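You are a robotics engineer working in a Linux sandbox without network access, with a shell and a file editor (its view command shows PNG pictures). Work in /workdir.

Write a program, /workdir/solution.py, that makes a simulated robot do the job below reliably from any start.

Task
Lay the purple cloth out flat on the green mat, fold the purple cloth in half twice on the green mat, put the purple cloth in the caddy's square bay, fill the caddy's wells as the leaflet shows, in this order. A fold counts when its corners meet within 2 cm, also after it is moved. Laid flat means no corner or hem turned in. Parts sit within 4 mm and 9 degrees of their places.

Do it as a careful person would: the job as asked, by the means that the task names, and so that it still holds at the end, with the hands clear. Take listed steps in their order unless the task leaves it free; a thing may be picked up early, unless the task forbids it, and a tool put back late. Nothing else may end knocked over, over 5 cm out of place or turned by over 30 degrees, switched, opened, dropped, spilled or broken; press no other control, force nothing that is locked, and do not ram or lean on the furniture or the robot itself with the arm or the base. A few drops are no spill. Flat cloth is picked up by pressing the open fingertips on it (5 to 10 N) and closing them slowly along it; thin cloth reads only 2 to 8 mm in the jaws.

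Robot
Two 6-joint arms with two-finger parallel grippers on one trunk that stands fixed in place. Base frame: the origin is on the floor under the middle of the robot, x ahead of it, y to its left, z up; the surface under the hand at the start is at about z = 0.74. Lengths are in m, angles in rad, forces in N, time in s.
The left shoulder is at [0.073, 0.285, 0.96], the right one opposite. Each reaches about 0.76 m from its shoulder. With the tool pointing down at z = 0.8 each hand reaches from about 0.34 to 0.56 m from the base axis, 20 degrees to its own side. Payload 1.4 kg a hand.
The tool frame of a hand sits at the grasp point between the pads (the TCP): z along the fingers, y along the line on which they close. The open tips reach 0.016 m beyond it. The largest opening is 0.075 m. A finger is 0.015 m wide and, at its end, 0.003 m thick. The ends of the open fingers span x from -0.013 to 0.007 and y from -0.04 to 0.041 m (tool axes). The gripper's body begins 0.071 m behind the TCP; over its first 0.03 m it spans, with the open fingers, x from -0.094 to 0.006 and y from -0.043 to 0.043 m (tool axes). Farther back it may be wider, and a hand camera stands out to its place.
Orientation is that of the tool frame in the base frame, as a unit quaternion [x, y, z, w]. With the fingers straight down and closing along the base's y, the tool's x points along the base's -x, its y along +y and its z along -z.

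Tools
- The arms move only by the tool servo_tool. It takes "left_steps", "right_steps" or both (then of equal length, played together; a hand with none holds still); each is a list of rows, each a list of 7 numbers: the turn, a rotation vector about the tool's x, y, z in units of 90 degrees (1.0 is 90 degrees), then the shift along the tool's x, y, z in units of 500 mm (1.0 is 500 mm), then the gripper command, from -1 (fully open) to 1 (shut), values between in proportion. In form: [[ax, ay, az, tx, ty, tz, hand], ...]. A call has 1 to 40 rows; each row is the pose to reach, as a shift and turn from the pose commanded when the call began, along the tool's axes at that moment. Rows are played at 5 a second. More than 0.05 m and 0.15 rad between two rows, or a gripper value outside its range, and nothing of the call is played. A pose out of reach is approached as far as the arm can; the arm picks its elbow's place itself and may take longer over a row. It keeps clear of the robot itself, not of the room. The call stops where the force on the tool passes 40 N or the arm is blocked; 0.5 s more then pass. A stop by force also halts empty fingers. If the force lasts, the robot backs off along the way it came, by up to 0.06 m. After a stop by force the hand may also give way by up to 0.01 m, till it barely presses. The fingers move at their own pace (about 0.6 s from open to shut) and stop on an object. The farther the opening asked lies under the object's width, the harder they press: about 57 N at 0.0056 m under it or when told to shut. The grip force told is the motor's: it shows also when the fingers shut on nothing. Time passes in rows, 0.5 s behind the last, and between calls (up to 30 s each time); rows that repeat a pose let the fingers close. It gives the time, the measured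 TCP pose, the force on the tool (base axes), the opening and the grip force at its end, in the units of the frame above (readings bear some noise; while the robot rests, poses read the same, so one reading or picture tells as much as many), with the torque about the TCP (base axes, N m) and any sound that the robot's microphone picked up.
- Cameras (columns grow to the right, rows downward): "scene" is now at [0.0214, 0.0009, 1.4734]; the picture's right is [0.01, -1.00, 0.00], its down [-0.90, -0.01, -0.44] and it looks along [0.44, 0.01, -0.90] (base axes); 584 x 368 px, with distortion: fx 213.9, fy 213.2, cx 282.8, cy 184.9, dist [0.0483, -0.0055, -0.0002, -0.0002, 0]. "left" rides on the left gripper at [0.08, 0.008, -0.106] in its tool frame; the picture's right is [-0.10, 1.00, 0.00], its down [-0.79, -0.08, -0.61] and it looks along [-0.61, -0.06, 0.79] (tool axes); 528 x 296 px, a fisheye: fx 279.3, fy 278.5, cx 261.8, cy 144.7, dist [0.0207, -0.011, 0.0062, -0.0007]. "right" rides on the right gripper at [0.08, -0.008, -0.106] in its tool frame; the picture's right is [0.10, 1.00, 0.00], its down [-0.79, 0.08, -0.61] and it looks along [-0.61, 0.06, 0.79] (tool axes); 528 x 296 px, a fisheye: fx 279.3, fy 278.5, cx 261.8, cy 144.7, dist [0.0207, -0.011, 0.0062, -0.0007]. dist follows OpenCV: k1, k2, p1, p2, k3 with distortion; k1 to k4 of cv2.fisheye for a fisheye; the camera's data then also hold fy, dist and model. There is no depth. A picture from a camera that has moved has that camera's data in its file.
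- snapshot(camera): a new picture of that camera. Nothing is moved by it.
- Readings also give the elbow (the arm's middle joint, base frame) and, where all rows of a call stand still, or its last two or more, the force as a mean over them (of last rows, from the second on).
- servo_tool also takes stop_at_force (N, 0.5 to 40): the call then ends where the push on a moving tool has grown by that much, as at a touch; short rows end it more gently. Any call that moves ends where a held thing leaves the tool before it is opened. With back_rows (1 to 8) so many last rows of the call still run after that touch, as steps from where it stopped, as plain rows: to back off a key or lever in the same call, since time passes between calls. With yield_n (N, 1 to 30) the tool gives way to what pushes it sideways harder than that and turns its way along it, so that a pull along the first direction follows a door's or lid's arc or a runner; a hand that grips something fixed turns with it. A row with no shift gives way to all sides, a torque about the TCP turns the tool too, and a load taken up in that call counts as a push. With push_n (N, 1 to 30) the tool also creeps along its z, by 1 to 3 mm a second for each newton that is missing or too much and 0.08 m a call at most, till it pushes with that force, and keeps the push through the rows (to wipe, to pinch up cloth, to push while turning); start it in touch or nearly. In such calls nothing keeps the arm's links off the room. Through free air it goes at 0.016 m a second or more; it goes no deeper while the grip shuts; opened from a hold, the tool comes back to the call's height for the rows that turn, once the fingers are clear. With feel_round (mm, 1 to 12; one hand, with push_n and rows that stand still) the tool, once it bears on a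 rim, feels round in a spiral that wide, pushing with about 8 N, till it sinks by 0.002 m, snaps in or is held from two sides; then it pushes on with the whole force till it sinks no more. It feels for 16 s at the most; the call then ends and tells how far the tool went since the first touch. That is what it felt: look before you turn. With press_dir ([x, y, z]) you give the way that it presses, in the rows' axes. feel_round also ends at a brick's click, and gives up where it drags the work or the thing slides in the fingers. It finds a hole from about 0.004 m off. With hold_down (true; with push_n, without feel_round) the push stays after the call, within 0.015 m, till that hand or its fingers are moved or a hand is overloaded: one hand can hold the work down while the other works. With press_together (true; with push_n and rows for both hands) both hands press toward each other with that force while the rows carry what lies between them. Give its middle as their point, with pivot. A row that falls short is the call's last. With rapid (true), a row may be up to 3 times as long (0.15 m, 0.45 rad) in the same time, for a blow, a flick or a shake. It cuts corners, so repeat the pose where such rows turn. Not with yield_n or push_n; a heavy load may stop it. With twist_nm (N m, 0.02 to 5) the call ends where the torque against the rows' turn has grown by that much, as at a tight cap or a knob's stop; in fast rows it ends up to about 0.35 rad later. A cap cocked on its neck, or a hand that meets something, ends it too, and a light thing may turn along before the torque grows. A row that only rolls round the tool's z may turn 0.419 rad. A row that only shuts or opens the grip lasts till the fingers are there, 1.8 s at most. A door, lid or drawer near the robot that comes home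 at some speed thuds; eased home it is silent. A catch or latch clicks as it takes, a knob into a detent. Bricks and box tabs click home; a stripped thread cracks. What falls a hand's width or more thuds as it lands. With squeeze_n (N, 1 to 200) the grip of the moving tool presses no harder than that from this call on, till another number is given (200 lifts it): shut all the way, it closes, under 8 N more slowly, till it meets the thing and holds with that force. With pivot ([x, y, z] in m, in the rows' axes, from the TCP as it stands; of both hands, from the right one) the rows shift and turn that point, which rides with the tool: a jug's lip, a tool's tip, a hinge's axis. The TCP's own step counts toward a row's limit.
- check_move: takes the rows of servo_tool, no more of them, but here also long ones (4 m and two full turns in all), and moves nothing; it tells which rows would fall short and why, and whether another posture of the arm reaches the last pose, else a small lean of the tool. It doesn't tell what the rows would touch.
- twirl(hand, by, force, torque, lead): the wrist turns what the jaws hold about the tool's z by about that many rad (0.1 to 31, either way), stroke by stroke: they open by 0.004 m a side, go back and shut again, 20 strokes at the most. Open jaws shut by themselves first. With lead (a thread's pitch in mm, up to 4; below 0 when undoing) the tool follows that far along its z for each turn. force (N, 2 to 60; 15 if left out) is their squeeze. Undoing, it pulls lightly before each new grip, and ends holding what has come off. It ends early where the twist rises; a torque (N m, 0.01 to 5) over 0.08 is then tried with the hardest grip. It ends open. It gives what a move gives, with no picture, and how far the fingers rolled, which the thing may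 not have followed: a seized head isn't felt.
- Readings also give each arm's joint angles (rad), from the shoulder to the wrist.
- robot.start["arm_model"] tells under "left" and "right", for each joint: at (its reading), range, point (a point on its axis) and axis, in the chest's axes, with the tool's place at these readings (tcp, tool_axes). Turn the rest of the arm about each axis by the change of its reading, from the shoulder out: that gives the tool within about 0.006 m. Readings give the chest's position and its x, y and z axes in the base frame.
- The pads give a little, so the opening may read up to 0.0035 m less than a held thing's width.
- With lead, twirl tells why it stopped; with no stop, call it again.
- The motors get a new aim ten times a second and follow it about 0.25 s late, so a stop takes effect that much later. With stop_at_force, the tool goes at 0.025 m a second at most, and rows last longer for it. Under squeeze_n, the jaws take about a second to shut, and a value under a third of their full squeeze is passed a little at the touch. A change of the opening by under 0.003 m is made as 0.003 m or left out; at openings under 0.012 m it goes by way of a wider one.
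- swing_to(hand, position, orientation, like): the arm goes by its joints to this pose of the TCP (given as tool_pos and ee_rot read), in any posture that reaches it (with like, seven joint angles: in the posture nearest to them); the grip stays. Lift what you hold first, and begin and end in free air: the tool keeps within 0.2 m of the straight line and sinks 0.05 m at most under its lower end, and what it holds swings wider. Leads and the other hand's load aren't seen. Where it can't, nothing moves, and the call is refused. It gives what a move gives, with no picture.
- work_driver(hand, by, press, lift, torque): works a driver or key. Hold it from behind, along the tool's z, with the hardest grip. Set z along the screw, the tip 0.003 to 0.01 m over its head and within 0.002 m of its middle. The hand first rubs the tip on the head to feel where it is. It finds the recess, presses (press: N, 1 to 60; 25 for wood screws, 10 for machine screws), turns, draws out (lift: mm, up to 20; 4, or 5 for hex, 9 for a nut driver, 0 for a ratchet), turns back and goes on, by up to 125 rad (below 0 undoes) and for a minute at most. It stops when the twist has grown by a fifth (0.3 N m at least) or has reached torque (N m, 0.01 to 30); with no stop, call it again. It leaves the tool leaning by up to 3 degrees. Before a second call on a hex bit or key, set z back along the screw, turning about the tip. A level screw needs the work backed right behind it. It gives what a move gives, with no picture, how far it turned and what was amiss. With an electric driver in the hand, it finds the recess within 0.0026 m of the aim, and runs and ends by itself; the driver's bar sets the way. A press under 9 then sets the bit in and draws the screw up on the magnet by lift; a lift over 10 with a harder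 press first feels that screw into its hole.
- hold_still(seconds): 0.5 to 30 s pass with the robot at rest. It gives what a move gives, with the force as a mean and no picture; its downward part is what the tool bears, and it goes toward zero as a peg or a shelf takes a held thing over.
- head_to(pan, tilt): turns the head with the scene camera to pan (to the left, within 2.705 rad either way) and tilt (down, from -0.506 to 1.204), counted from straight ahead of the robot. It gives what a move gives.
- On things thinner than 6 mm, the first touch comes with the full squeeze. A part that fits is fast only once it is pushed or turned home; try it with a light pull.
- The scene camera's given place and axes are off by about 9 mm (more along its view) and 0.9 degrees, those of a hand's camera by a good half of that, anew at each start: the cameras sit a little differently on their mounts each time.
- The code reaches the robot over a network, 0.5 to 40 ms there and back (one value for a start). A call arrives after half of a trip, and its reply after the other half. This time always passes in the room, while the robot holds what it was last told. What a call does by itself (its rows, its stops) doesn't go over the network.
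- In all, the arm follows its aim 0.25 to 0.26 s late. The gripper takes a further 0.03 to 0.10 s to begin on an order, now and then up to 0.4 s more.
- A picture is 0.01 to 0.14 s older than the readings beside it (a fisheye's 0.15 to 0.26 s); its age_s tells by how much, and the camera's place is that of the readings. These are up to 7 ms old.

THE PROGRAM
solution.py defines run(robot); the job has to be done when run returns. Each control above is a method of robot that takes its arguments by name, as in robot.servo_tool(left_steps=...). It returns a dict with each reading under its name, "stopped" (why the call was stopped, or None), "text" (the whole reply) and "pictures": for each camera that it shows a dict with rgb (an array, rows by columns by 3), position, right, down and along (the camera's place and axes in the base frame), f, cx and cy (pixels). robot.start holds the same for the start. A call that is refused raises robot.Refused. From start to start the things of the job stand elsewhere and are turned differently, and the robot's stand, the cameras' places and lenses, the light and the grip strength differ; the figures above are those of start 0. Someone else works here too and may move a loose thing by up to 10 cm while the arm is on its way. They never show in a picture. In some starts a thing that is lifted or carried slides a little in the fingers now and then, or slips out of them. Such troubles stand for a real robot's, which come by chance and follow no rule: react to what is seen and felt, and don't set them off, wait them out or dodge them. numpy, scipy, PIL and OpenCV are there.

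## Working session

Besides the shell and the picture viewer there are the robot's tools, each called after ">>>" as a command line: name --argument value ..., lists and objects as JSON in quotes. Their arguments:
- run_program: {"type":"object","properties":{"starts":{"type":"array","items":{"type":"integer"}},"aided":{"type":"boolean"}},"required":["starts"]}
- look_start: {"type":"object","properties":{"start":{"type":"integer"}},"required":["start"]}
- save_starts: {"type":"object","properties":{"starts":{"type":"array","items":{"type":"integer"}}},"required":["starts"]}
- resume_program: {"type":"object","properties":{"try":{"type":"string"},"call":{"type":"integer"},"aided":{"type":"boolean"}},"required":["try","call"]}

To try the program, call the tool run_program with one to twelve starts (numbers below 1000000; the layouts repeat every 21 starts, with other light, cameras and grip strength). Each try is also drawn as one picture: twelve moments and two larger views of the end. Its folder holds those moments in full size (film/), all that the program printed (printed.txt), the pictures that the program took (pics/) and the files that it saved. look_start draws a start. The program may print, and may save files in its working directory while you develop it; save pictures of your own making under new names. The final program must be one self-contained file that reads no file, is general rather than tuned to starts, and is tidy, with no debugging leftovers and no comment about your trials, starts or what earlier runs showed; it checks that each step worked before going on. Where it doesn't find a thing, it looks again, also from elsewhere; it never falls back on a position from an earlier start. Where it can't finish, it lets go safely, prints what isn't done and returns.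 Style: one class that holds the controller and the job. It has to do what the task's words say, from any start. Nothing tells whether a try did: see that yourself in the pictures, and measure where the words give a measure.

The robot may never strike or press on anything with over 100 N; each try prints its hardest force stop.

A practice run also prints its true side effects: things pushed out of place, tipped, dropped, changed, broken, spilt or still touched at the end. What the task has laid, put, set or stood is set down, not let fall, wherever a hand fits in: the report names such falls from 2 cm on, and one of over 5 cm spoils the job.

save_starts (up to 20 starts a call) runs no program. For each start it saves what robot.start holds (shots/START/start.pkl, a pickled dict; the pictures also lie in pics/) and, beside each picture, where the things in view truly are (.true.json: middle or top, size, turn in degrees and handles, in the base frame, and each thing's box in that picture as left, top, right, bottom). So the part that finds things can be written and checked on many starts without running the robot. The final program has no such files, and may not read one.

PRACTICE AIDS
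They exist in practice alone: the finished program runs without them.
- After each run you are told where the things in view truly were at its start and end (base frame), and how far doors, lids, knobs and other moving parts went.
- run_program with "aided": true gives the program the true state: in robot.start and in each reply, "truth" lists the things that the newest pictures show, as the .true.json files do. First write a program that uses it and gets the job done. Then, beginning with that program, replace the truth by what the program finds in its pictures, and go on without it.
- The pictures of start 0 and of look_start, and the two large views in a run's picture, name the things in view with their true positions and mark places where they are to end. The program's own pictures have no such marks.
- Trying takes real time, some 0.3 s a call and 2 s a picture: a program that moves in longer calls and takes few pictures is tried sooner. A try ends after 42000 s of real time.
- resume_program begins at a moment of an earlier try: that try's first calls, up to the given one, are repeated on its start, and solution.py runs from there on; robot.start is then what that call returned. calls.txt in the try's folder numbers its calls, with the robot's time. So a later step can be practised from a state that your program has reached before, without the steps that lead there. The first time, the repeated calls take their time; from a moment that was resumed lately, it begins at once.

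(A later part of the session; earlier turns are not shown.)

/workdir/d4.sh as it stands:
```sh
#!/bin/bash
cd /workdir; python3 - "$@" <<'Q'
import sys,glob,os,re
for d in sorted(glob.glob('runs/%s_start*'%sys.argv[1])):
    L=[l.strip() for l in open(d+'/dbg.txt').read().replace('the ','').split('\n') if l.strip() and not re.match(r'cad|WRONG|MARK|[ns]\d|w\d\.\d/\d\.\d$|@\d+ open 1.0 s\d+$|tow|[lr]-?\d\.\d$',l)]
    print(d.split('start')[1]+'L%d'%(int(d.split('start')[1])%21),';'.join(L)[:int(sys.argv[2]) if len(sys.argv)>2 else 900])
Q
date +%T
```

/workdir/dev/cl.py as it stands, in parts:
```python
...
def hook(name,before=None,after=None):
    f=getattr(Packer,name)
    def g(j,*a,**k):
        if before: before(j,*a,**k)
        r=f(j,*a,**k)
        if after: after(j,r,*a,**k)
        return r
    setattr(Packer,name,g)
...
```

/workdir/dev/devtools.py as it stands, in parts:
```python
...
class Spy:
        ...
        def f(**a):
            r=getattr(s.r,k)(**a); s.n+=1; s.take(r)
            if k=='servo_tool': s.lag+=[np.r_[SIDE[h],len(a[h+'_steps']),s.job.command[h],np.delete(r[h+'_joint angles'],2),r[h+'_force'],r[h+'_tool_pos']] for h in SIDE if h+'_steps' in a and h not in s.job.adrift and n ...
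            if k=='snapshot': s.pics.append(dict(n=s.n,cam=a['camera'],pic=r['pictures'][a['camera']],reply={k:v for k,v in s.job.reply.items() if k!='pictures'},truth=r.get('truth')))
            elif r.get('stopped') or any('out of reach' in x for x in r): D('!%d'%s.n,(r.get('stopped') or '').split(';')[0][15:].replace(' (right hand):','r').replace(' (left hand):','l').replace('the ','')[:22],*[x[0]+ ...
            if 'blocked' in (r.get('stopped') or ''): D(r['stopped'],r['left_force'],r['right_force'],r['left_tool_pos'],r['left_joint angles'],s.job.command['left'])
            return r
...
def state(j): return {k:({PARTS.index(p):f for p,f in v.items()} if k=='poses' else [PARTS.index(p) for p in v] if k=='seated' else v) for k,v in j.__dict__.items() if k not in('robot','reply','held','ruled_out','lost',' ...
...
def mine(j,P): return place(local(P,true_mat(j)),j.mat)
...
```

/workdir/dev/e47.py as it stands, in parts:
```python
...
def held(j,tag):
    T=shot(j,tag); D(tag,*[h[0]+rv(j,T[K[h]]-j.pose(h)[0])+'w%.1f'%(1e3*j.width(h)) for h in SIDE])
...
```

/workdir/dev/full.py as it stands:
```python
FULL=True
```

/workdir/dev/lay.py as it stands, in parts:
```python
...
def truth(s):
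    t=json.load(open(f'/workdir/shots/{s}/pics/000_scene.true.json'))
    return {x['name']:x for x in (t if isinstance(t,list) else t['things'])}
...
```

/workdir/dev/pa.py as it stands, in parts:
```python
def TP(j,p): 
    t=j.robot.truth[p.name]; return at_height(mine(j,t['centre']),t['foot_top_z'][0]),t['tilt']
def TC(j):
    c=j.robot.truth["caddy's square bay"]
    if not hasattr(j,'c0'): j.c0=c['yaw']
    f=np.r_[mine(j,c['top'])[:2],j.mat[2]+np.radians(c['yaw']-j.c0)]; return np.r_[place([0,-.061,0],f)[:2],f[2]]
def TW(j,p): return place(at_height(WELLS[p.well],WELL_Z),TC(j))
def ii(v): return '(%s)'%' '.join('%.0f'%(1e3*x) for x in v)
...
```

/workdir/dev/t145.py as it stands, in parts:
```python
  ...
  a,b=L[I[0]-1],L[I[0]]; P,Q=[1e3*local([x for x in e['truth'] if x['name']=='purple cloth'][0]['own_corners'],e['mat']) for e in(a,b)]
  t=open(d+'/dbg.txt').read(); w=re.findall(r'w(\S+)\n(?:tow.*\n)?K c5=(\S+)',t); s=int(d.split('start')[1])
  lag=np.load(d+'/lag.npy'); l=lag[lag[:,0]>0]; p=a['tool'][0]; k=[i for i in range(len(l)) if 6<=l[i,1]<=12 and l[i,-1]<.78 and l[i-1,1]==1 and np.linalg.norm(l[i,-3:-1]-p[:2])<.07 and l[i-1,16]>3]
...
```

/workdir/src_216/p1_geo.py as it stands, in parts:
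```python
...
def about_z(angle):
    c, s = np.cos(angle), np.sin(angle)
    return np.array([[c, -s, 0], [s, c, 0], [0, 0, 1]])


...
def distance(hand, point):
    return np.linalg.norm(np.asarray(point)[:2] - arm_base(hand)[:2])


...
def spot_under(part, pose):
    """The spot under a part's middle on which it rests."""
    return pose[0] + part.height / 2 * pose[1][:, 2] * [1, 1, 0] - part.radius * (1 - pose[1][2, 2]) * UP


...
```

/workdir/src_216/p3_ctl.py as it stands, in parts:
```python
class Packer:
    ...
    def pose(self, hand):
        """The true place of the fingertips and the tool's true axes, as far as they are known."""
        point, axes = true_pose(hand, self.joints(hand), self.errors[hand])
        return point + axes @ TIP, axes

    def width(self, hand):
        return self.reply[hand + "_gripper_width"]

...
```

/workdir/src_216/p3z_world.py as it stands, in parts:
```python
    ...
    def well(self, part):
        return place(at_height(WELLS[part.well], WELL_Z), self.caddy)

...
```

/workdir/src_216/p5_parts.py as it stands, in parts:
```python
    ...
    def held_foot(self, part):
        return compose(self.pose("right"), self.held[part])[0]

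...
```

```bash
cd /workdir && cat dev/ca.py dev/e60.py dev/e86.py; grep -n "def hook" -A12 dev/cl.py; sed -n 1,350p src/p3_ctl.py
```

```text
def TT(j): return mine(j,j.robot.truth['purple cloth']['own_corners'])
def gaps(j,tag=''):
    P=np.round(local(TT(j),j.mat)*1e3).astype(int)[:,:2]; f=lambda v:'%d/%d'%tuple(v)
    D(tag+('A%s B%s'%(f(P[0]-P[3]),f(P[1]-P[2])) if j.folds==1 else 'A%s B%s D%s M%d'%(f(P[0]-P[2]),f(P[1]-P[2]),f(P[3]-P[2]),round(cdist(P,P).max()))))
def _sc(j,s):
    keep(j,s.view,'Xc%d'%j.folds); n=j.robot.n; pickle.dump(state(j),open(f'state_{n}.pkl','wb')); z=cloth_box(s,j.mat[2])[1]; c=j.robot.truth['purple cloth']; T=TT(j)
    if c['lies_open']>.6: D('@%d'%n,'open',c['lies_open'],'s%.0f'%(1e3*np.linalg.norm(T-np.roll(T,1,0),axis=1).min())+('' if j.lies_flat(s) else ' NOTFLAT'))
    elif j.folds: gaps(j,'@%d '%n+('' if j.looks_folded(s) else 'ODD%s%.2f '%(ii(z),s.area/z.prod())))
hook('survey_cloth',after=_sc)

def begin(j):
    j.park(); j.find_mat(); true_mat(j); TC(j)
    for h in SIDE: j.calibrate(h); j.park(h)
    j.survey_table(); j.sheet=j.best_place([.15,.15],j.sheet_strains)
def bayshot(j):
    h='right'; j.rise(h); j.swing({h:j.viewpoint(h,place([.02,.061,.76],j.caddy),.3)},{h:FULL_OPENING}); keep(j,j.look(h),'XBay')
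    D('C'+ii(local(TT(j)[2],j.caddy)[:2]-BAY_MIDDLE),'top',j.robot.truth['purple cloth']['top_z'])
def _t0(j,*a): j.snapshot('left'); j.T0=TT(j)
def _t1(j,r,h,raised,end,shift):
    T=TT(j); a=local(j.T0,end); b=local(T,r); D('tow%.0f'%(1e3*np.linalg.norm(shift))+ii(local(at_height(r,0),end)[:2])+'%.0fdeg'%np.degrees(r[2]-end[2]))
hook('tow_strip',before=_t0,after=_t1)
hook('plan_towing',after=lambda j,r,h,*a: setattr(j,'pt',h[0]+'%.1f'%r[0][1][2,0]))
hook('stow',after=lambda j,r,*a: D(j.pt))
_g=Packer.grip
def g2(j,o,*a,**k):
    r=_g(j,o,*a,**k); n=traceback.extract_stack()[-2].name
    if n in('scoop_corner','nip_corner') and 0 in o.values(): D(n[0]+'%.1f'%(1e3*j.width(list(o)[0])))
    return r
Packer.grip=g2
hook('bite',after=lambda j,r,g,*a,**k: D('w'+'/'.join('%.1f'%(1e3*j.width(h)) for h in g)))
def experiment(j):
    if j.reply['t']>1:
        V=nextv(); globals().update(V.get('G',{})); back(j,*V['at']); j.folds=V.get('folds',j.folds); lf=j.lay_flat; j.lay_flat=lambda: (setattr(j,'lay_flat',lf),j.survey_cloth())[1]
    else: begin(j)
    j.pack_cloth(); D("C"+ii(local(TT(j)[2],j.caddy)[:2]-BAY_MIDDLE),j.robot.truth["purple cloth"]["top_z"])
    if FULL: D('PARTS'); mark(j,'parts'); j.fill_wells(); j.survey_cloth()
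def _sf(j,r,end):
    import sys; sur=sys._getframe(2).f_locals["surplus"]
    j.e86=end; keep(j,j.last86,'Xk5'); T=1e3*local(TT(j),end)
    D('K c5=%.1f sur=%.1f fix=%.1f tip=%.1f/%.1f'%(1e3*(r/.7+.152),1e3*sur,1e3*r,*(1e3*local(j.pose('left')[0]-MAT_Z*UP,end)[1:])),'B%.0f C%.0f'%(T[1,1],T[2,1]))
hook('shortfall',after=_sf)
_scn=Packer.scene
def scn(j,*a):
    v=_scn(j,*a); Packer.last86=v; return v
Packer.scene=scn
def _so(j,h,o):
    if h=='left' and o==.03 and hasattr(j,'e86'):
        D('K tip=%.1f/%.1f'%(*(1e3*local(j.pose('left')[0]-MAT_Z*UP,j.e86)[1:]),)); del j.e86
hook('slip_out',before=_so)
14:def hook(name,before=None,after=None):
15-    f=getattr(Packer,name)
16-    def g(j,*a,**k):
17-        if before: before(j,*a,**k)
18-        r=f(j,*a,**k)
19-        if after: after(j,r,*a,**k)
20-        return r
21-    setattr(Packer,name,g)
22-def who(): return [f.name for f in traceback.extract_stack() if f.name not in('g','<lambda>','who','look','scene','<dictcomp>','<listcomp>')][-1]
23-hook('look',after=lambda j,v,h,*a,**k: keep(j,v,who()+' '+h[0]+str(j.robot.n)))
24-hook('scene',after=lambda j,v,*a,**k: keep(j,v,'scene'+str(j.robot.n)))
25-def nextv():
26-    V=variant(); n=int(open('/workdir/dev/count.txt').read()); open('/workdir/dev/count.txt','w').write(str(n+1)); D(V[n%len(V)].get('n',n)); return V[n%len(V)]

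class Packer:
    """Controls the two arms and does the job with them."""

    def __init__(self, robot):
        self.robot = robot
        self.reply = robot.start
        self.command = {hand: self.joints(hand) for hand in SIDE}
        self.adrift = set(SIDE)
        self.opening = {hand: FULL_OPENING for hand in SIDE}
        self.errors = {hand: np.zeros(len(ARM_SPREAD)) for hand in SIDE}
        self.mount = {hand: camera_on_tool(hand, np.zeros(6)) for hand in SIDE}
        self.sightings = {hand: [] for hand in SIDE}
        self.scene_change = np.zeros(6)
        self.pan = self.gaze = None
        self.mat = self.sheet = None
        self.caddy = None
        self.folds = 0
        self.poses, self.held = {}, {}
        self.seated, self.lost = [], {}

    # ---- Moving the arms ---------------------------------------------------------------
    def read_pose(self, hand):
        return (np.array(self.reply[hand + "_tool_pos"], float),
                Rotation.from_quat(self.reply[hand + "_ee_rot"]).as_matrix())

    def joints(self, hand):
        return inverse(hand, self.read_pose(hand))[0]

    def pose(self, hand):
        """The true place of the fingertips and the tool's true axes, as far as they are known."""
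        point, axes = true_pose(hand, self.joints(hand), self.errors[hand])
        return point + axes @ TIP, axes

    def width(self, hand):
        return self.reply[hand + "_gripper_width"]

    def solve(self, hand, pose):
        """The joint readings at which the fingertips are truly at `pose`, and the reach left over."""
        goal = reading = pose[0] - pose[1] @ TIP, pose[1]
        for _ in range(3):
            q = inverse(hand, reading)[0]
            read, true = forward(hand, q), true_pose(hand, q, self.errors[hand])
            reading = goal[0] + read[0] - true[0], read[1] @ true[1].T @ goal[1]
        return inverse(hand, reading)

    def reach(self, hand, tip, axes, spare=0.08, give=0.0):
        """The pose with the fingertips at `tip` that the arm can take with the least change of `axes`.

        Where no axes will do, the tips may fall short by up to `give`.
        """
        q = self.solve(hand, (tip, axes))[0]
        read, true = forward(hand, q), true_pose(hand, q, self.errors[hand])
        across, stretch = towards(bearing(hand, tip) - np.pi / 2), unit(np.cross(axes[:, 2], tip - arm_base(hand)))
        for lean, hinge in product(np.arange(0, 1.5, 0.02), (stretch, -across, across, towards(np.pi / 2))):
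            trial = turn(lean * hinge) @ axes
            for _ in range(2):
                q, margin = inverse(hand, (tip - trial @ TIP + read[0] - true[0], read[1] @ true[1].T @ trial))
                trial = trial @ about_z(SIDE[hand] * (q[5] - np.clip(q[5], -MOST_ROLL, MOST_ROLL)))
            if margin > spare - 0.05 and self.solve(hand, (tip, trial))[1] > spare:
                return tip, trial
        if give > 0:
            return self.reach(hand, tip + 0.006 * unit(arm_base(hand) + [0.3, 0, 0] - tip), axes, spare, give - 0.006)
        raise Trouble(f"the {hand} hand cannot reach {np.round(tip, 2).tolist()}")

    def choose(self, hand, options, opening, moved=(), room=(-1, 0.004)):
        """The cheapest of these options (cost, poses, ...) whose poses the arm reaches with room for fingers and hand."""
        for option in sorted(options, key=lambda option: option[0]):
            if all(inverse(hand, (pose[0] - pose[1] @ TIP, pose[1]))[1] > -0.2 and self.solve(hand, pose)[1] > 0.1
                   and np.greater(self.clearance(pose, opening, moved), room).all() for pose in option[1]):
                return option[1:]
        raise Trouble(f"the {hand} hand has no pose with enough room")

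    def play(self, commands, openings=None, **options):
        """Plays equally long lists of joint commands. Tells whether they ran to their end."""
        count = len(next(iter(commands.values())))
        table = {hand: np.c_[np.r_[[self.command[hand]], rows],
                             np.r_[self.opening[hand],
                                   np.broadcast_to((openings or {}).get(hand, self.opening[hand]), count)]]
                 for hand, rows in commands.items()}

        def rows_at(hand, times):
            rows = np.array([np.interp(times, np.arange(count + 1), column) for column in table[hand].T]).T
            return rows, [forward(hand, row)[:2] for row in rows]

        times = np.arange(count + 1.0)
        for limits in ((0.047, 0.142), (0.049, 0.147), (0.049, 0.147)):
            sizes = np.max([[stride(a, b, *limits) for a, b in zip(poses, poses[1:])]
                            for _, poses in (rows_at(hand, times) for hand in table)], 0)
            times = np.concatenate([[0]] + [np.linspace(a, b, int(size) + 2)[1:] for a, b, size in zip(times, times[1:], sizes)])
        for chunk in np.array_split(times[1:], (len(times) + 38) // 40):
            steps = {}
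            for hand in table:
                (point, axes, _), (rows, poses) = forward(hand, self.command[hand]), rows_at(hand, chunk)
                steps[hand + "_steps"] = [np.r_[turn_of(axes.T @ pose[1]) / (np.pi / 2), axes.T @ (pose[0] - point) / 0.5,
                                                np.clip(1 - 2 * row[6] / FULL_OPENING, -1, 1)].tolist() for row, pose in zip(rows, poses)]
                self.command[hand], self.opening[hand] = rows[-1, :6], rows[-1, 6]
            self.reply = self.robot.servo_tool(**steps, **options)
            cut_short = self.reply["stopped"] or any("out of reach" in key for key in self.reply)
            if cut_short or "push_n" in options:
                self.command.update({hand: self.joints(hand) for hand in commands})
                self.adrift |= set(commands)
            if cut_short:
                return False
        return True

    def drive(self, paths, openings=None, rest=0, **options):
        """Takes the joints along their paths, leading each by as much as its friction holds it back."""
        commands = {}
        for hand, path in paths.items():
            last = self.joints(hand)
            lead, commands[hand] = self.command[hand] - last, []
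            limits = np.clip(lead, -1.7 * JOINT_LAG, -JOINT_LAG), np.clip(lead, JOINT_LAG, 1.7 * JOINT_LAG)
            for q in list(path) + [path[-1]] * rest:
                lead, last = np.clip(lead + 3 * (q - last), *limits), q
                commands[hand].append(q + lead)
        return self.play(commands, openings, **options)

    def follow(self, routes, step=0.03, openings=None, rest=0, adapt=False, **options):
        """Moves the fingertips in straight lines, the hands passing their n-th poses together.

        With `adapt` the hands lean and roll away from the given axes where their reach calls for it.
        """
        paths, last = {hand: [] for hand in routes}, {hand: self.pose(hand) for hand in routes}
        for stage in zip(*routes.values()):
            goals = dict(zip(routes, stage))
            count = 1 + int(max(stride(last[hand], goals[hand], step, min(0.12, 6 * step)) for hand in goals))
            for hand, goal in goals.items():
                poses = [between(last[hand], goal, (i + 1) / count) for i in range(count)]
                paths[hand] += [self.solve(hand, self.reach(hand, *pose, give=0.03) if adapt else pose)[0]
                                for pose in poses]
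            last = goals
        return self.drive(paths, openings, rest, **options)

    def swing(self, goals, openings=None, rest=0):
        """Moves the hands through free air, each joint turning evenly."""
        ends = {hand: (self.joints(hand), self.solve(hand, goal)[0]) for hand, goal in goals.items()}
        count = 1
        for hand in goals:
            poses = [forward(hand, q)[:2] for q in np.linspace(*ends[hand], 9)]
            count = max(count, 1 + int(8 * max(stride(a, b, 0.045, 0.135) for a, b in zip(poses, poses[1:]))))
        return self.drive({hand: np.linspace(*ends[hand], count + 1)[1:] for hand in goals}, openings, rest)

    def settle(self, goals, tolerance=0.0015, tries=3):
        """Works off what the joints' friction leaves between the fingertips and their goal points, unless something holds them up."""
        for _ in range(tries):
            commands = {}
            for hand, goal in goals.items():
                miss, (point, axes), q = goal - self.pose(hand)[0], self.read_pose(hand), self.joints(hand)
                if np.linalg.norm(miss) > tolerance and unit(miss) @ self.reply[hand + "_force"] > -12:
                    change = inverse(hand, (point + miss, axes))[0] - q
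                    slack = np.maximum(JOINT_LAG - np.sign(change) * (self.command[hand] - q), 0)
                    commands[hand] = [self.command[hand] + change + 0.8 * slack * np.clip(change / 0.002, -1, 1)]
            if not commands or not self.play(commands):
                return

    def press(self, hands, force=7.0):
        """Lowers fingertips that are about to touch till they bear on what lies under them."""
        heights = {hand: np.inf for hand in hands}
        for _ in range(8):
            commands = {}
            for hand, before in heights.items():
                heights[hand], push = self.pose(hand)[0][2], self.reply[hand + "_force"][2]
                if push < force or (push < 2 * force and before - heights[hand] > 0.0012):
                    point, axes, _ = forward(hand, self.command[hand])
                    depth = np.clip(0.0015 * (force - push), 0.003, 0.008)
                    commands[hand] = [inverse(hand, (point - depth * UP, axes))[0]]
            if not commands or not self.play(commands):
                return

    def grip(self, openings, rows=1, **options):
        widths = {hand: np.linspace(self.opening[hand], end, rows + 1)[1:] for hand, end in openings.items()}
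        return (self.play({hand: [self.command[hand]] * rows for hand in openings}, widths, **options)
                or self.play({hand: [self.command[hand]] for hand in openings}, openings, **options))

    def rise(self, *hands, z=0.9):
        """Lifts the hands clear, and there pins down any command that a stop has left unknown."""
        poses = {hand: self.pose(hand) for hand in hands}
        routes = {hand: [(at_height(tip, z), axes)] for hand, (tip, axes) in poses.items() if tip[2] < z - 0.01}
        if routes:
            self.follow(routes, 0.03, adapt=True)
        for hand in sorted(self.adrift & set(hands)):
            q = self.joints(hand)
            with suppress(self.robot.Refused):
                self.reply = self.robot.swing_to(
                    hand=hand, position=list(self.reply[hand + "_tool_pos"]),
                    orientation=list(self.reply[hand + "_ee_rot"]), like=list(self.reply[hand + "_joint angles"]))
                self.command[hand] = q
                self.adrift.remove(hand)

    def park(self, *hands):
        """Takes the hands out of the scene camera's sight."""
        hands = hands or tuple(SIDE)
        self.rise(*hands)
        self.swing({hand: (arm_base(hand) + [0.02, 0.23 * SIDE[hand], 0.015], tool_axes(1.48 * SIDE[hand], 0.1))
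                    for hand in hands}, {hand: FULL_OPENING for hand in hands})

    # ---- Looking -----------------------------------------------------------------------
    def snapshot(self, camera):
        view = make_view(self.robot.snapshot(camera=camera)["pictures"][camera])
        if camera in SIDE:
            read_axes = view.pose[1] @ camera_on_tool(camera, np.zeros(6))[1].T
            view.joints, view.opening = inverse(camera, (self.read_pose(camera)[0], read_axes))[0], self.width(camera)
        return view

    def landmarks(self, eye, things):
        edges = mat_edges(self.mat) if "mat" in things else []
        if "caddy" in things and np.linalg.norm(eye[:2] - self.caddy[:2]) < 0.42:
            edges += caddy_edges(self.caddy, eye, self.seated)
        return edges

    def turn_head(self, pan):
        if pan != self.pan:
            self.robot.head_to(pan=float(pan), tilt=1.0)
            self.reply, self.pan = self.robot.hold_still(seconds=0.5), pan

    def scene(self, aside=0.0):
        """A picture from the head, registered on the mat."""
        self.turn_head(self.gaze + aside)
        view = self.snapshot("scene")
        given = view.pose

        def pose_for(change):
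            return compose(given, nudged((np.zeros(3), np.eye(3)), self.scene_change + change))

        change, _, count = fit_edges(view, pose_for, lambda eye: mat_edges(self.mat),
                                     np.array([0.002] * 3 + [0.004] * 3), (4, 2.5))
        view.pose = pose_for(change if count > 30 else np.zeros(6))
        return view

    def look(self, hand, things=("mat", "caddy")):
        """A picture from a resting hand, registered on the edges of these things."""
        self.reply = self.robot.hold_still(seconds=0.5)
        view = self.snapshot(hand)
        self.register(hand, view, things)
        return view

    def register(self, hand, view, things, coarse=False):
        """Finds the hand's true pose from its picture, and learns the arm's errors from it."""
        mount = self.mount[hand]
        tool, fingers = true_pose(hand, view.joints, self.errors[hand]), hand_mask(view, mount, view.opening)
        view.pose = compose(tool, mount)
        view.hidden = np.max([fingers] + [part_mask(view, part, compose(tool, (foot + TIP, axes))) for part, (foot, axes) in self.held.items()]
                             + [part_mask(view, part, pose) / 2 for part, pose in self.poses.items() if part not in self.held], 0)
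        spread, reaches, rings = np.array([0.003] * 3 + [0.007] * 3), (7, 4, 2.5), 1 if "mat" in things else 2
        if coarse:
            spread, reaches, rings = np.array([0.015] * 3 + [0.05] * 3), (45, 30, 18, 10, 6, 3, 2.5), 0
        change, weight, view.support = search_edges(view, lambda change: compose(nudged(tool, change), mount),
                                                    lambda eye: self.landmarks(eye, things), spread, reaches, rings)
        view.tool, view.hidden = nudged(tool, change), fingers
        view.pose = compose(view.tool, mount)
        if view.support >= 25:
            certainty = np.linalg.inv(4 * np.linalg.inv(weight + np.diag(spread ** -2.0) / 50)
                                      + np.diag([0.0008] * 3 + [0.002] * 3) ** 2)
            self.sightings[hand].append((view.joints, view.tool, np.linalg.cholesky(certainty).T))
            self.fit_arm(hand)

    def fit_arm(self, hand):
        """Fits the arm's errors to its sightings, most closely in postures like the last one."""
        errors, last = self.errors[hand], self.sightings[hand][-1][0]
        for _ in range(3):
            slopes, misses = [np.diag(1 / ARM_SPREAD)], [-errors / ARM_SPREAD]
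            for q, seen, weight in self.sightings[hand][-40:]:
                pose, slope = true_pose(hand, q, errors, slopes=True)
                miss = weight @ np.r_[seen[0] - pose[0], turn_of(seen[1] @ pose[1].T)]
                trust = 1 / np.sqrt(1 + miss @ miss / 12) / np.hypot(1, np.linalg.norm(q - last) / 0.3)
                slopes.append(trust * weight @ slope)
                misses.append(trust * miss)
            errors = errors + np.linalg.lstsq(np.concatenate(slopes), np.concatenate(misses), rcond=None)[0]
        self.errors[hand] = errors

    def viewpoint(self, hand, target, away=0.3, roll=0.0, lowest=0.865, slant=0.0):
        """A reachable pose from which the hand's camera sees `target` just clear of the fingertips."""
        facing, (eye, lens) = bearing(hand, target), self.mount[hand]
        sight, options = unit(lens @ [0, -0.27, 1]), []
        for swivel, lean in product((0, 0.5, -0.5, 1, -1), np.arange(-0.7, 0.75, 0.05)):
            axes = tool_axes(facing, lean, roll + swivel)
            cost = abs(np.arccos(-(axes @ sight)[2]) - slant) + abs(swivel)
            options += [(cost + 3 * extra, (target - axes @ (eye + (away + extra) * sight - TIP), axes))
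                        for extra in np.arange(0, 0.2, 0.02)]
        for _, pose in sorted(options, key=lambda option: option[0]):
            if pose[0][2] >= lowest and distance(hand, pose[0]) > 0.15 and inverse(hand, (pose[0] - pose[1] @ TIP, pose[1]))[1] > 0.25:
                return pose
        raise Trouble(f"the {hand} hand cannot look at {np.round(target, 2).tolist()}")

    def find_mat(self):
        """Turns the head till the mat is found, then centres it between mat and caddy."""
        for pan in (0.0, 0.6, -0.6):
            self.turn_head(pan)
            view = self.snapshot("scene")
            steps = np.arange(-1.0, 1.0, 0.004)
            points = grid((0, 0, 0), steps[steps > 0.05], steps, MAT_Z)
            green = cv2.morphologyEx((sample(view.green, project(view, points)) > 0.5).astype(np.uint8),
                                     cv2.MORPH_OPEN, np.ones((5, 5), np.uint8))
            count, labels, stats, _ = cv2.connectedComponentsWithStats(green)
            if count < 2 or stats[1:, 4].max() * 0.004 ** 2 < 0.08:
                continue
            patch = points[labels == 1 + stats[1:, 4].argmax()]
            yaw = wrap(np.radians(cv2.minAreaRect(patch[:, :2].astype(np.float32))[2]), np.pi / 2)
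            square = local(patch, (0, 0, yaw))
            middle = place([square[:, 0].max() - MAT_HALF, square[:, 1].min() + MAT_HALF, 0], (0, 0, yaw))
            self.mat = np.r_[middle[:2], yaw]
            self.gaze = heading(place([0, -0.2, TABLE_Z], self.mat))
            self.turn_head(self.gaze)
            view = self.snapshot("scene")
            given, frame = view.pose, self.mat

            def pose_for(change):
                eye, axes = compose(given, nudged((np.zeros(3), np.eye(3)), change))
                moved = frame + change[6:]
                return place(local(eye, moved), frame), about_z(-change[8]) @ axes

            change, _, count = fit_edges(view, pose_for, lambda eye: mat_edges(frame),
                                         np.array([0.007] * 3 + [0.01] * 3 + [0.05, 0.05, 0.1]), (12, 7, 4, 2.5))
            if count > 60:
                self.mat, self.scene_change = frame + change[6:], change[:6]
                return
        raise Trouble("the green mat is not to be seen")

    def calibrate(self, hand):
        """Learns how the camera sits on the hand and how the arm errs, from views of the mat."""
        corner = place([-0.08, -0.1 if hand == "left" else -0.22, MAT_Z], self.mat)
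        shots = [(corner, 0.36, 0.0, 0.6), (corner, 0.36, 1.0, 0.6), (corner, 0.36, -1.0, 0.6),
                 (place([0.18, -0.2, MAT_Z], self.mat), 0.3, 0.0, 0.8),
                 (place([0.16, 0.16 if hand == "left" else -0.2, MAT_Z], self.mat), 0.3, 0.5 * SIDE[hand], 0.5),
                 (place([-0.15, -0.2, MAT_Z], self.mat), 0.3, -0.4, 0.3)]
        views = []
        for target, away, roll, slant in shots:
            with suppress(Trouble):
                pose = self.viewpoint(hand, target, away, roll, 0.885, slant)
                self.swing({hand: pose}, {hand: 0.0 if len(views) % 2 else FULL_OPENING}, rest=2)
                views.append(self.snapshot(hand))
        shift, spread = np.zeros(6), np.array([0.004] * 3 + [0.006] * 3)
        for reach in (22, 12, 6, 3, 2):
            matches = [(view, *match_edges(view, finger_edges(view.opening), reach, camera_on_tool(hand, shift)))
                       for view in views]

            def misfit(trial):
                mount = camera_on_tool(hand, trial)
                return np.concatenate([((project(view, points, mount) - pixels) * normals).sum(1) * 4 / reach
                                       for view, points, pixels, normals in matches] + [trial / spread])

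            shift = least_squares(misfit, shift, loss="soft_l1", x_scale=spread).x
        self.mount[hand] = camera_on_tool(hand, shift)
        for coarse in (True, True, False):
            self.sightings[hand] = []
            for view in views:
                self.register(hand, view, ("mat",), coarse)
        if len(self.sightings[hand]) < 3:
            raise Trouble(f"the {hand} hand's camera does not find the mat")
```

```bash
cd /workdir && cat > dev/e93.py <<'EOF'
_tr=open('trace.txt','w')
hook('advance',before=lambda j,p: setattr(Packer,'cur',p))
def _pl(j,r,c,*a,**k):
    p=getattr(Packer,'cur',None)
    if p is None or 'right' not in c: return
    st=[f.name for f in traceback.extract_stack() if f.name in('grasp_part','carry_part','dip_part','release_part','settle','press','grip','set_aside','slide_caddy','touch_down')]
    if not st: return
    p=next(iter(j.held),p); P,t=TP(j,p); c=TC(j); tip,ax=j.pose('right'); R=about_z(-c[2])
    ctr=mine(j,j.robot.truth[p.name]['centre'])
    builtins.print(j.robot.n,p.name[:5],'.'.join(s[:5] for s in st),'true-well',ii(R@(P-TW(j,p))),'tilt',t,'ctr-tip(tool)',ii((ctr-tip)@ax),'held',ii(R@(j.held_foot(p)-j.well(p))) if p in j.held else '','w%.1f'%(1e3*j.width('right')),'F',np.round(R@j.reply['right_force']).astype(int),file=_tr,flush=True)
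hook('play',after=_pl)
def _g0(j,p,t,a,*x):
    P,tt=TP(j,p); builtins.print('GRASP',p.name,'est-true(tool)',ii((spot_under(p,j.poses[p])-P)@a),'axes',np.round(about_z(-j.caddy[2])@a,2).T.tolist(),file=_tr,flush=True)
hook('grasp_part',before=_g0)
def _d0(j,p,w,s):
    R=about_z(-j.caddy[2]); builtins.print('DIP',p.name,'aim',ii(R@(w-j.well(p))),'side',np.round(R@s.side,2),'z',np.round(R@s.axes[:,2],2),'held',ii(j.held[p][0]),np.round(j.held[p][1][:,2],2),'dist %.3f'%distance('right',w),'cost %.2f'%s.cost,file=_tr,flush=True)
hook('dip_part',before=_d0)
hook('plan_aside',before=lambda j,p: pickle.dump(state(j),open(f'state_a{j.robot.n}.pkl','wb')))
EOF
./mk.sh dev/cl.py dev/pa.py dev/ca.py dev/full.py dev/e60.py dev/e86.py dev/e93.py | grep -v "NO ATTR"
```

```text
(no output)
```

>>> run_program --starts '[1013,1014,1021,1023]' --aided true

```text
start 1013: the program ran to its end; ended at 705 s after 445 calls; force stops 0; side effects: none; picture: runs/234_start1013/film.png
truly, at the start (base frame, m): purple cloth middle [0.496, 0.03, 0.749], its own corners [[0.598, -0.005, 0.762], [0.313, 0.033, 0.766], [0.369, 0.036, 0.748], [0.652, 0.101, 0.743]], 43% lying open; green mat top [0.483, 0.324, 0.741], turned -77.0 degrees; caddy's square bay top [0.616, -0.136, 0.745], turned -77.0 degrees; wax tin middle [0.434, -0.325, 0.76], turned 78.0 degrees; chrome paste tin middle [0.519, -0.397, 0.76], turned 119.0 degrees; alloy polish bottle middle [0.332, -0.085, 0.782], turned -128.0 degrees; touch-up paint bottle middle [0.457, -0.171, 0.77], turned 120.0 degrees; visor spray bottle middle [0.402, -0.161, 0.785], turned -155.0 degrees; saddle soap bottle middle [0.453, -0.089, 0.78], turned -150.0 degrees; spoke brush middle [0.43, -0.229, 0.777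], turned -91.0 degrees
truly, at the end (base frame, m):

start 1014: the program ran to its end; ended at 587 s after 368 calls; force stops 0; side effects: none; picture: runs/234_start1014/film.png
truly, at the start (base frame, m): purple cloth middle [0.402, -0.211, 0.749], its own corners [[0.491, -0.272, 0.762], [0.225, -0.161, 0.766], [0.281, -0.172, 0.748], [0.571, -0.183, 0.743]], 43% lying open; green mat top [0.465, 0.076, 0.741], turned -92.0 degrees; caddy's square bay top [0.475, -0.403, 0.745], turned -92.0 degrees; wax tin middle [0.285, -0.437, 0.76], turned 117.0 degrees; chrome paste tin middle [0.298, -0.593, 0.76], turned 167.0 degrees; alloy polish bottle middle [0.216, -0.639, 0.782], turned -40.0 degrees; touch-up paint bottle middle [0.237, -0.309, 0.77], turned 69.0 degrees; visor spray bottle middle [0.25, -0.529, 0.785], turned 114.0 degrees; saddle soap bottle middle [0.312, -0.524, 0.78], turned -96.0 degrees; spoke brush middle [0.217, -0.38, 0.777], turned -76.0 degrees; caddy middle [0.473, -0.464, 0.755], turned -92.0 degrees
truly, at the end (base frame, m):

start 1021: the program ran to its end; ended at 636 s after 401 calls; force stops 0; side effects: none; picture: runs/234_start1021/film.png
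truly, at the start (base frame, m): purple cloth middle [0.466, -0.227, 0.749], its own corners [[0.565, -0.271, 0.762], [0.284, -0.21, 0.766], [0.341, -0.21, 0.748], [0.628, -0.17, 0.744]], 42% lying open; green mat top [0.499, 0.062, 0.741], turned -82.0 degrees; caddy's square bay top [0.593, -0.408, 0.745], turned -82.0 degrees; wax tin middle [0.367, -0.499, 0.76], turned 136.0 degrees; chrome paste tin middle [0.439, -0.627, 0.76], turned 69.0 degrees; alloy polish bottle middle [0.345, -0.366, 0.782], turned -81.0 degrees; touch-up paint bottle middle [0.451, -0.516, 0.77], turned -21.0 degrees; visor spray bottle middle [0.41, -0.563, 0.785], turned -87.0 degrees; saddle soap bottle middle [0.43, -0.404, 0.78], turned 171.0 degrees; spoke brush middle [0.334, -0.569, 0.777], turned 102.0 degrees; caddy middle [0.602, -0.469, 0.755], turned -82.0 degrees
truly, at the end (base frame, m):

start 1023: the program ran to its end; ended at 576 s after 373 calls; force stops 0; side effects: none; picture: runs/234_start1023/film.png
truly, at the start (base frame, m): purple cloth middle [0.52, 0.054, 0.749], its own corners [[0.604, -0.013, 0.762], [0.348, 0.118, 0.766], [0.402, 0.103, 0.748], [0.69, 0.069, 0.743]], 43% lying open; green mat top [0.606, 0.336, 0.741], turned -97.0 degrees; caddy's square bay top [0.577, -0.143, 0.745], turned -97.0 degrees; wax tin middle [0.334, -0.17, 0.76], turned -175.0 degrees; chrome paste tin middle [0.393, -0.343, 0.76], turned -31.0 degrees; alloy polish bottle middle [0.401, -0.262, 0.782], turned 119.0 degrees; touch-up paint bottle middle [0.326, -0.303, 0.77], turned -99.0 degrees; visor spray bottle middle [0.313, -0.243, 0.785], turned 140.0 degrees; saddle soap bottle middle [0.358, -0.074, 0.78], turned 42.0 degrees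; spoke brush middle [0.417, -0.145, 0.777], turned -44.0 degrees; caddy middle [0.57, -0.203, 0.755], turned -97.0 degrees
truly, at the end (base frame, m):
```

```bash
cd /workdir; ./d4.sh 234 1500 | sed 's/ fix=[^ ]* tip=[^;]*//; s/K tip=[^;]*;//'
```

```text
1013L5 !55  r:meet other ar;@78 open 0.98 s291;@109 A3/22 B3/11;w6.3;K c5=157.7 sur=10.5;@150 A0/3 B6/16 D3/14 M17;w8.8;@177 A-4/-2 B7/15 D0/5 M20;C(-85 62) 0.78;PARTS;#wax t;l0.3 h24;#wax t;OK;#chrom;l0.5 h24;#chrom;OK;#alloy;l0.7 h43;#alloy;OK;#touch NOTFOUND;#touch;l0.3 h23;#touch;OK;#spoke;l0.5 h35;#spoke;OK;#visor;l0.6 h44;#visor;OK;#saddl;l0.9 h40;saddle soap bottle did not go into its well;MOVED saddl (16 6) 0;#saddl;l0.8 h68;#saddl;OK;@440 A-4/-2 B7/15 D0/5 M20
1014L6 @111 A-2/19 B-2/16;w4.3;K c5=157.1 sur=12.5;@147 A4/10 B-2/16 D8/14 M16;w9.2;@171 A-4/8 B-1/12 D4/11 M12;C(-75 63) 0.783;PARTS;#wax t;l0.2 h24;#wax t;OK;#chrom;l0.2 h24;#chrom;OK;#alloy;l0.4 h24;#alloy;OK;#touch;l0.0 h24;#touch;OK;#spoke;l0.2 h35;#spoke;OK;#visor;l0.3 h23;#visor;OK;#saddl;l0.5 h38;#saddl;OK;@363 A-4/8 B-1/12 D4/11 M12
1021L13 @107 A-1/16 B-1/14;w4.4;K c5=152.1 sur=11.0;@140 A-1/7 B-2/14 D1/7 M14;w8.5;@166 A-4/3 B2/10 D0/2 M10;C(-61 65) 0.781;PARTS;#wax t;l0.4 h23;#wax t;OK;#chrom;l0.6 h25;#chrom;OK;#alloy;l0.8 h43;#alloy;OK;#touch;l0.5 h25;#touch;OK;#spoke;l0.6 h35;#spoke;OK;#visor;l0.8 h46;#visor;OK;#slide (-25 -4);l0.4 h34;#wax t;OK;CADDY (-14 -0) -2deg;#saddl;l0.9 h70;#saddl;OK;@396 A-3/3 B3/12 D0/3 M12
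1023L15 @112 A13/11 B-3/6;w7.7;K c5=148.9 sur=4.8;@153 A12/5 B-5/7 D2/0 M17;w8.2;@180 A-1/-5 B-3/3 D-9/-16 M20;C(-79 66) 0.781;PARTS;#wax t;l0.2 h22;#wax t;OK;#chrom;l0.2 h22;#chrom;OK;#alloy;l0.4 h24;#alloy;OK;#touch;l0.2 h24;#touch;OK;#spoke;l0.2 h24;#spoke;OK;#visor;l0.2 h22;#visor;OK;#saddl;l0.4 h38;#saddl;OK;@368 A0/-5 B-3/3 D-8/-16 M20
18:20:48
```

```bash
cd /workdir && grep -l PARTS runs/*/dbg.txt | wc -l; grep -E "slipped out|fingers missed the|did not go|no way|does not stand|not where" runs/1[5-9]?_*/dbg.txt runs/2??_*/dbg.txt runs/{169,219}_*/printed.txt | grep -v cloth | sed 's/runs\///; s/\/dbg.txt//' | uniq -c | cut -c1-110; grep -n "saddl" runs/234_start1013/trace.txt | cut -d: -f2- | cut -c1-175 | head -60
```

```text
44
      1 158_start120:the wax tin does not stand in its well
      1 158_start120:the fingers missed the chrome paste tin
      1 159_start108:the wax tin does not stand in its well
      1 159_start109:the wax tin slipped out of the fingers
      1 159_start109:the fingers missed the wax tin
      1 159_start109:the visor spray bottle slipped out of the fingers
      1 159_start109:the saddle soap bottle does not stand in its well
      3 159_start111:the hand has no way to move the touch-up paint bottle
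      2 159_start111:the hand has no way to move the spoke brush
      1 159_start111:the touch-up paint bottle is not where it was seen
      8 159_start111:the hand has no way to move the touch-up paint bottle
      1 159_start114:the chrome paste tin slipped out of the fingers
      1 167_start128:the fingers missed the chrome paste tin
      1 167_start134:the spoke brush did not go into its well
      1 167_start137:the visor spray bottle did not go into its well
      1 167_start143:the visor spray bottle did not go into its well
      1 218_start501:the visor spray bottle did not go into its well
      1 234_start1013:the saddle soap bottle did not go into its well
      1 219_start1005/printed.txt:Trying again, as the visor spray bottle did not go into its well.
      1 219_start1007/printed.txt:Trying again, as the fingers missed the wax tin.
GRASP saddle soap bottle est-true(tool) (-2 -0 2) axes [[-0.6, -0.18, -0.78], [-0.28, 0.96, 0.0], [0.75, 0.22, -0.62]]
347 saddl grasp true-well (-215 269 -6) tilt 0 ctr-tip(tool) (63 0 39) held  w53.9 F [-3 -1  1]
348 saddl grasp.touch true-well (-215 269 -6) tilt 0 ctr-tip(tool) (42 0 27) held  w53.9 F [0 0 1]
349 saddl grasp.touch.settl true-well (-215 269 -6) tilt 0 ctr-tip(tool) (42 1 27) held  w53.9 F [-3 -1  1]
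350 saddl grasp.touch.settl true-well (-215 269 -6) tilt 0 ctr-tip(tool) (49 -0 26) held  w53.9 F [0 0 0]
351 saddl grasp.touch.settl true-well (-215 269 -6) tilt 0 ctr-tip(tool) (45 0 27) held  w53.9 F [2 1 0]
352 saddl grasp.touch true-well (-215 269 -6) tilt 0 ctr-tip(tool) (1 -0 -7) held  w53.9 F [1 0 2]
353 saddl grasp.settl true-well (-215 269 -6) tilt 0 ctr-tip(tool) (2 1 -7) held  w53.9 F [-2  1 -3]
354 saddl grasp.settl true-well (-215 269 -6) tilt 0 ctr-tip(tool) (7 0 -9) held  w53.9 F [-1  1 -2]
355 saddl grasp.grip true-well (-215 269 -6) tilt 0 ctr-tip(tool) (7 0 -9) held  w31.5 F [0 1 0]
356 saddl carry true-well (-8 -7 30) tilt 7 ctr-tip(tool) (11 1 -12) held (-2 -2 33) w31.5 F [ 0  1 -1]
DIP saddle soap bottle aim (0 -0 0) side [ 0.23 -0.97  0.  ] z [ 0.76  0.18 -0.62] held (36 1 18) [-0.78 -0.   -0.63] dist 0.661 cost 0.43
359 saddl dip_p true-well (-5 -7 20) tilt 7 ctr-tip(tool) (9 -5 -12) held (-1 4 24) w31.5 F [-3  2  0]
360 saddl dip_p.settl true-well (-4 -7 19) tilt 8 ctr-tip(tool) (10 -2 -10) held (-0 1 24) w31.5 F [-5  3 -1]
361 saddl dip_p.settl true-well (-5 -7 24) tilt 8 ctr-tip(tool) (12 -3 -11) held (0 2 30) w31.5 F [-6  2 -2]
362 saddl dip_p.settl true-well (-4 -8 19) tilt 8 ctr-tip(tool) (10 -1 -10) held (-0 -0 24) w31.5 F [ 7 -3 -1]
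363 saddl dip_p true-well (5 -11 18) tilt 6 ctr-tip(tool) (8 -1 -10) held (9 -4 21) w31.5 F [ 4 -2  3]
364 saddl dip_p true-well (5 -11 18) tilt 7 ctr-tip(tool) (8 -5 -13) held (10 0 21) w31.5 F [-1  0  2]
365 saddl dip_p true-well (3 -10 18) tilt 7 ctr-tip(tool) (8 -4 -13) held (8 0 21) w31.5 F [-7  1  3]
366 saddl carry true-well (-7 -9 22) tilt 8 ctr-tip(tool) (12 -2 -10) held (-3 -1 29) w31.5 F [ 4 -1 -2]
DIP saddle soap bottle aim (3 -3 2) side [ 0.23 -0.97  0.  ] z [ 0.76  0.18 -0.62] held (36 1 18) [-0.78 -0.   -0.63] dist 0.664 cost 0.43
369 saddl dip_p true-well (-3 -13 28) tilt 7 ctr-tip(tool) (12 -3 -12) held (3 -4 33) w31.5 F [-2  0  0]
370 saddl dip_p.settl true-well (-2 -13 21) tilt 7 ctr-tip(tool) (12 -4 -12) held (4 -3 27) w31.5 F [-1  0 -2]
371 saddl dip_p.settl true-well (-2 -13 19) tilt 7 ctr-tip(tool) (11 -4 -11) held (3 -3 24) w31.5 F [ 6 -3  0]
372 saddl dip_p.settl true-well (-5 -12 19) tilt 7 ctr-tip(tool) (11 -4 -11) held (-1 -1 24) w31.5 F [ 3 -1 -1]
373 saddl dip_p true-well (5 -16 18) tilt 7 ctr-tip(tool) (10 -3 -13) held (11 -6 22) w31.5 F [-4  2  4]
374 saddl dip_p true-well (4 -15 19) tilt 6 ctr-tip(tool) (10 -4 -13) held (10 -5 22) w31.5 F [-5  1  2]
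375 saddl dip_p true-well (2 -13 19) tilt 7 ctr-tip(tool) (10 -4 -14) held (9 -3 22) w31.5 F [-8  3  2]
376 saddl carry true-well (1 -15 38) tilt 7 ctr-tip(tool) (15 -6 -14) held (10 -2 44) w31.5 F [-7  2  0]
DIP saddle soap bottle aim (8 -3 2) side [ 0.23 -0.97  0.  ] z [ 0.76  0.18 -0.62] held (35 1 18) [-0.78 -0.   -0.63] dist 0.669 cost 0.43
379 saddl dip_p true-well (2 -18 19) tilt 7 ctr-tip(tool) (16 -5 -14) held (12 -6 27) w31.5 F [ 6 -2  2]
380 saddl dip_p.settl true-well (0 -17 19) tilt 7 ctr-tip(tool) (14 -6 -13) held (9 -4 26) w31.5 F [ 7 -3  0]
381 saddl dip_p.settl true-well (0 -16 19) tilt 7 ctr-tip(tool) (13 -7 -13) held (8 -2 25) w31.5 F [ 4 -2  0]
382 saddl dip_p.settl true-well (-1 -14 20) tilt 7 ctr-tip(tool) (15 -7 -13) held (7 -0 28) w31.5 F [-4  1 -2]
383 saddl dip_p true-well (10 -18 18) tilt 7 ctr-tip(tool) (15 -6 -15) held (22 -5 25) w31.5 F [-5  2  3]
384 saddl dip_p true-well (5 -17 19) tilt 7 ctr-tip(tool) (14 -7 -16) held (16 -2 24) w31.5 F [-8  2  2]
385 saddl dip_p true-well (7 -17 18) tilt 7 ctr-tip(tool) (15 -6 -15) held (18 -4 25) w31.5 F [-1  0  3]
386 saddl carry true-well (-6 -14 19) tilt 8 ctr-tip(tool) (10 -3 -10) held (-3 -5 24) w31.5 F [-2  2 -1]
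DIP saddle soap bottle aim (-5 -2 0) side [ 0.23 -0.97  0.  ] z [ 0.76  0.18 -0.62] held (35 1 20) [-0.78 -0.   -0.63] dist 0.656 cost 0.43
389 saddl dip_p true-well (-7 -10 22) tilt 7 ctr-tip(tool) (5 -3 -9) held (-6 -1 24) w31.5 F [ 6 -3  1]
390 saddl dip_p.settl true-well (-9 -9 27) tilt 8 ctr-tip(tool) (8 -4 -10) held (-6 2 30) w31.5 F [-4  2 -1]
391 saddl dip_p.settl true-well (-5 -11 31) tilt 7 ctr-tip(tool) (7 -1 -10) held (-1 -3 33) w31.5 F [1 0 0]
392 saddl dip_p.settl true-well (-6 -9 23) tilt 7 ctr-tip(tool) (5 -3 -9) held (-4 -1 24) w31.5 F [ 8 -4  0]
393 saddl dip_p true-well (2 -9 19) tilt 7 ctr-tip(tool) (3 0 -8) held (4 -4 19) w31.5 F [ 4 -1  3]
394 saddl dip_p true-well (0 -9 18) tilt 7 ctr-tip(tool) (3 -3 -11) held (2 1 18) w31.5 F [-7  3  2]
395 saddl dip_p true-well (1 -10 18) tilt 7 ctr-tip(tool) (3 -2 -10) held (3 -2 18) w31.5 F [-4  2  2]
397 saddl carry true-well (-217 266 23) tilt 2 ctr-tip(tool) (4 -3 -6) held (-218 269 24) w31.5 F [0 0 0]
398 saddl press true-well (-215 267 15) tilt 2 ctr-tip(tool) (3 -2 -5) held (-218 269 15) w31.5 F [0 0 2]
399 saddl press true-well (-215 267 7) tilt 2 ctr-tip(tool) (4 -2 -5) held (-218 269 7) w31.5 F [ 0 -1  1]
400 saddl press true-well (-217 266 -1) tilt 2 ctr-tip(tool) (3 -3 -6) held (-219 269 -0) w31.5 F [1 0 1]
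401 saddl press true-well (-215 267 -6) tilt 1 ctr-tip(tool) (4 -3 -5) held (-217 269 -6) w31.5 F [ 1 -1  1]
402 saddl press true-well (-210 269 -6) tilt 1 ctr-tip(tool) (3 -3 -6) held (-211 271 -7) w31.5 F [-3 -1  5]
403 saddl press true-well (-207 269 -6) tilt 1 ctr-tip(tool) (3 -2 -5) held (-208 271 -7) w31.5 F [-2 -1  5]
404 saddl press true-well (-204 269 -6) tilt 2 ctr-tip(tool) (2 -3 -6) held (-204 273 -7) w31.5 F [-2 -1  5]
405 saddl press true-well (-201 271 -6) tilt 3 ctr-tip(tool) (2 -3 -5) held (-202 274 -7) w31.5 F [-2 -1  7]
406 saddl relea.grip true-well (-198 271 -6) tilt 0 ctr-tip(tool) (-16 -2 -4) held  w41.3 F [0 0 1]
407 saddl relea true-well (-198 271 -6) tilt 0 ctr-tip(tool) (56 -5 37) held  w41.3 F [ 2  0 -2]
GRASP saddle soap bottle est-true(tool) (-1 1 1) axes [[-0.67, -0.19, -0.72], [-0.28, 0.96, 0.0], [0.69, 0.2, -0.7]]
417 saddl grasp true-well (-198 271 -6) tilt 0 ctr-tip(tool) (59 -3 47) held  w53.9 F [-5 -2  1]
418 saddl grasp.touch true-well (-198 271 -6) tilt 0 ctr-tip(tool) (38 -2 31) held  w53.9 F [1 0 1]
```

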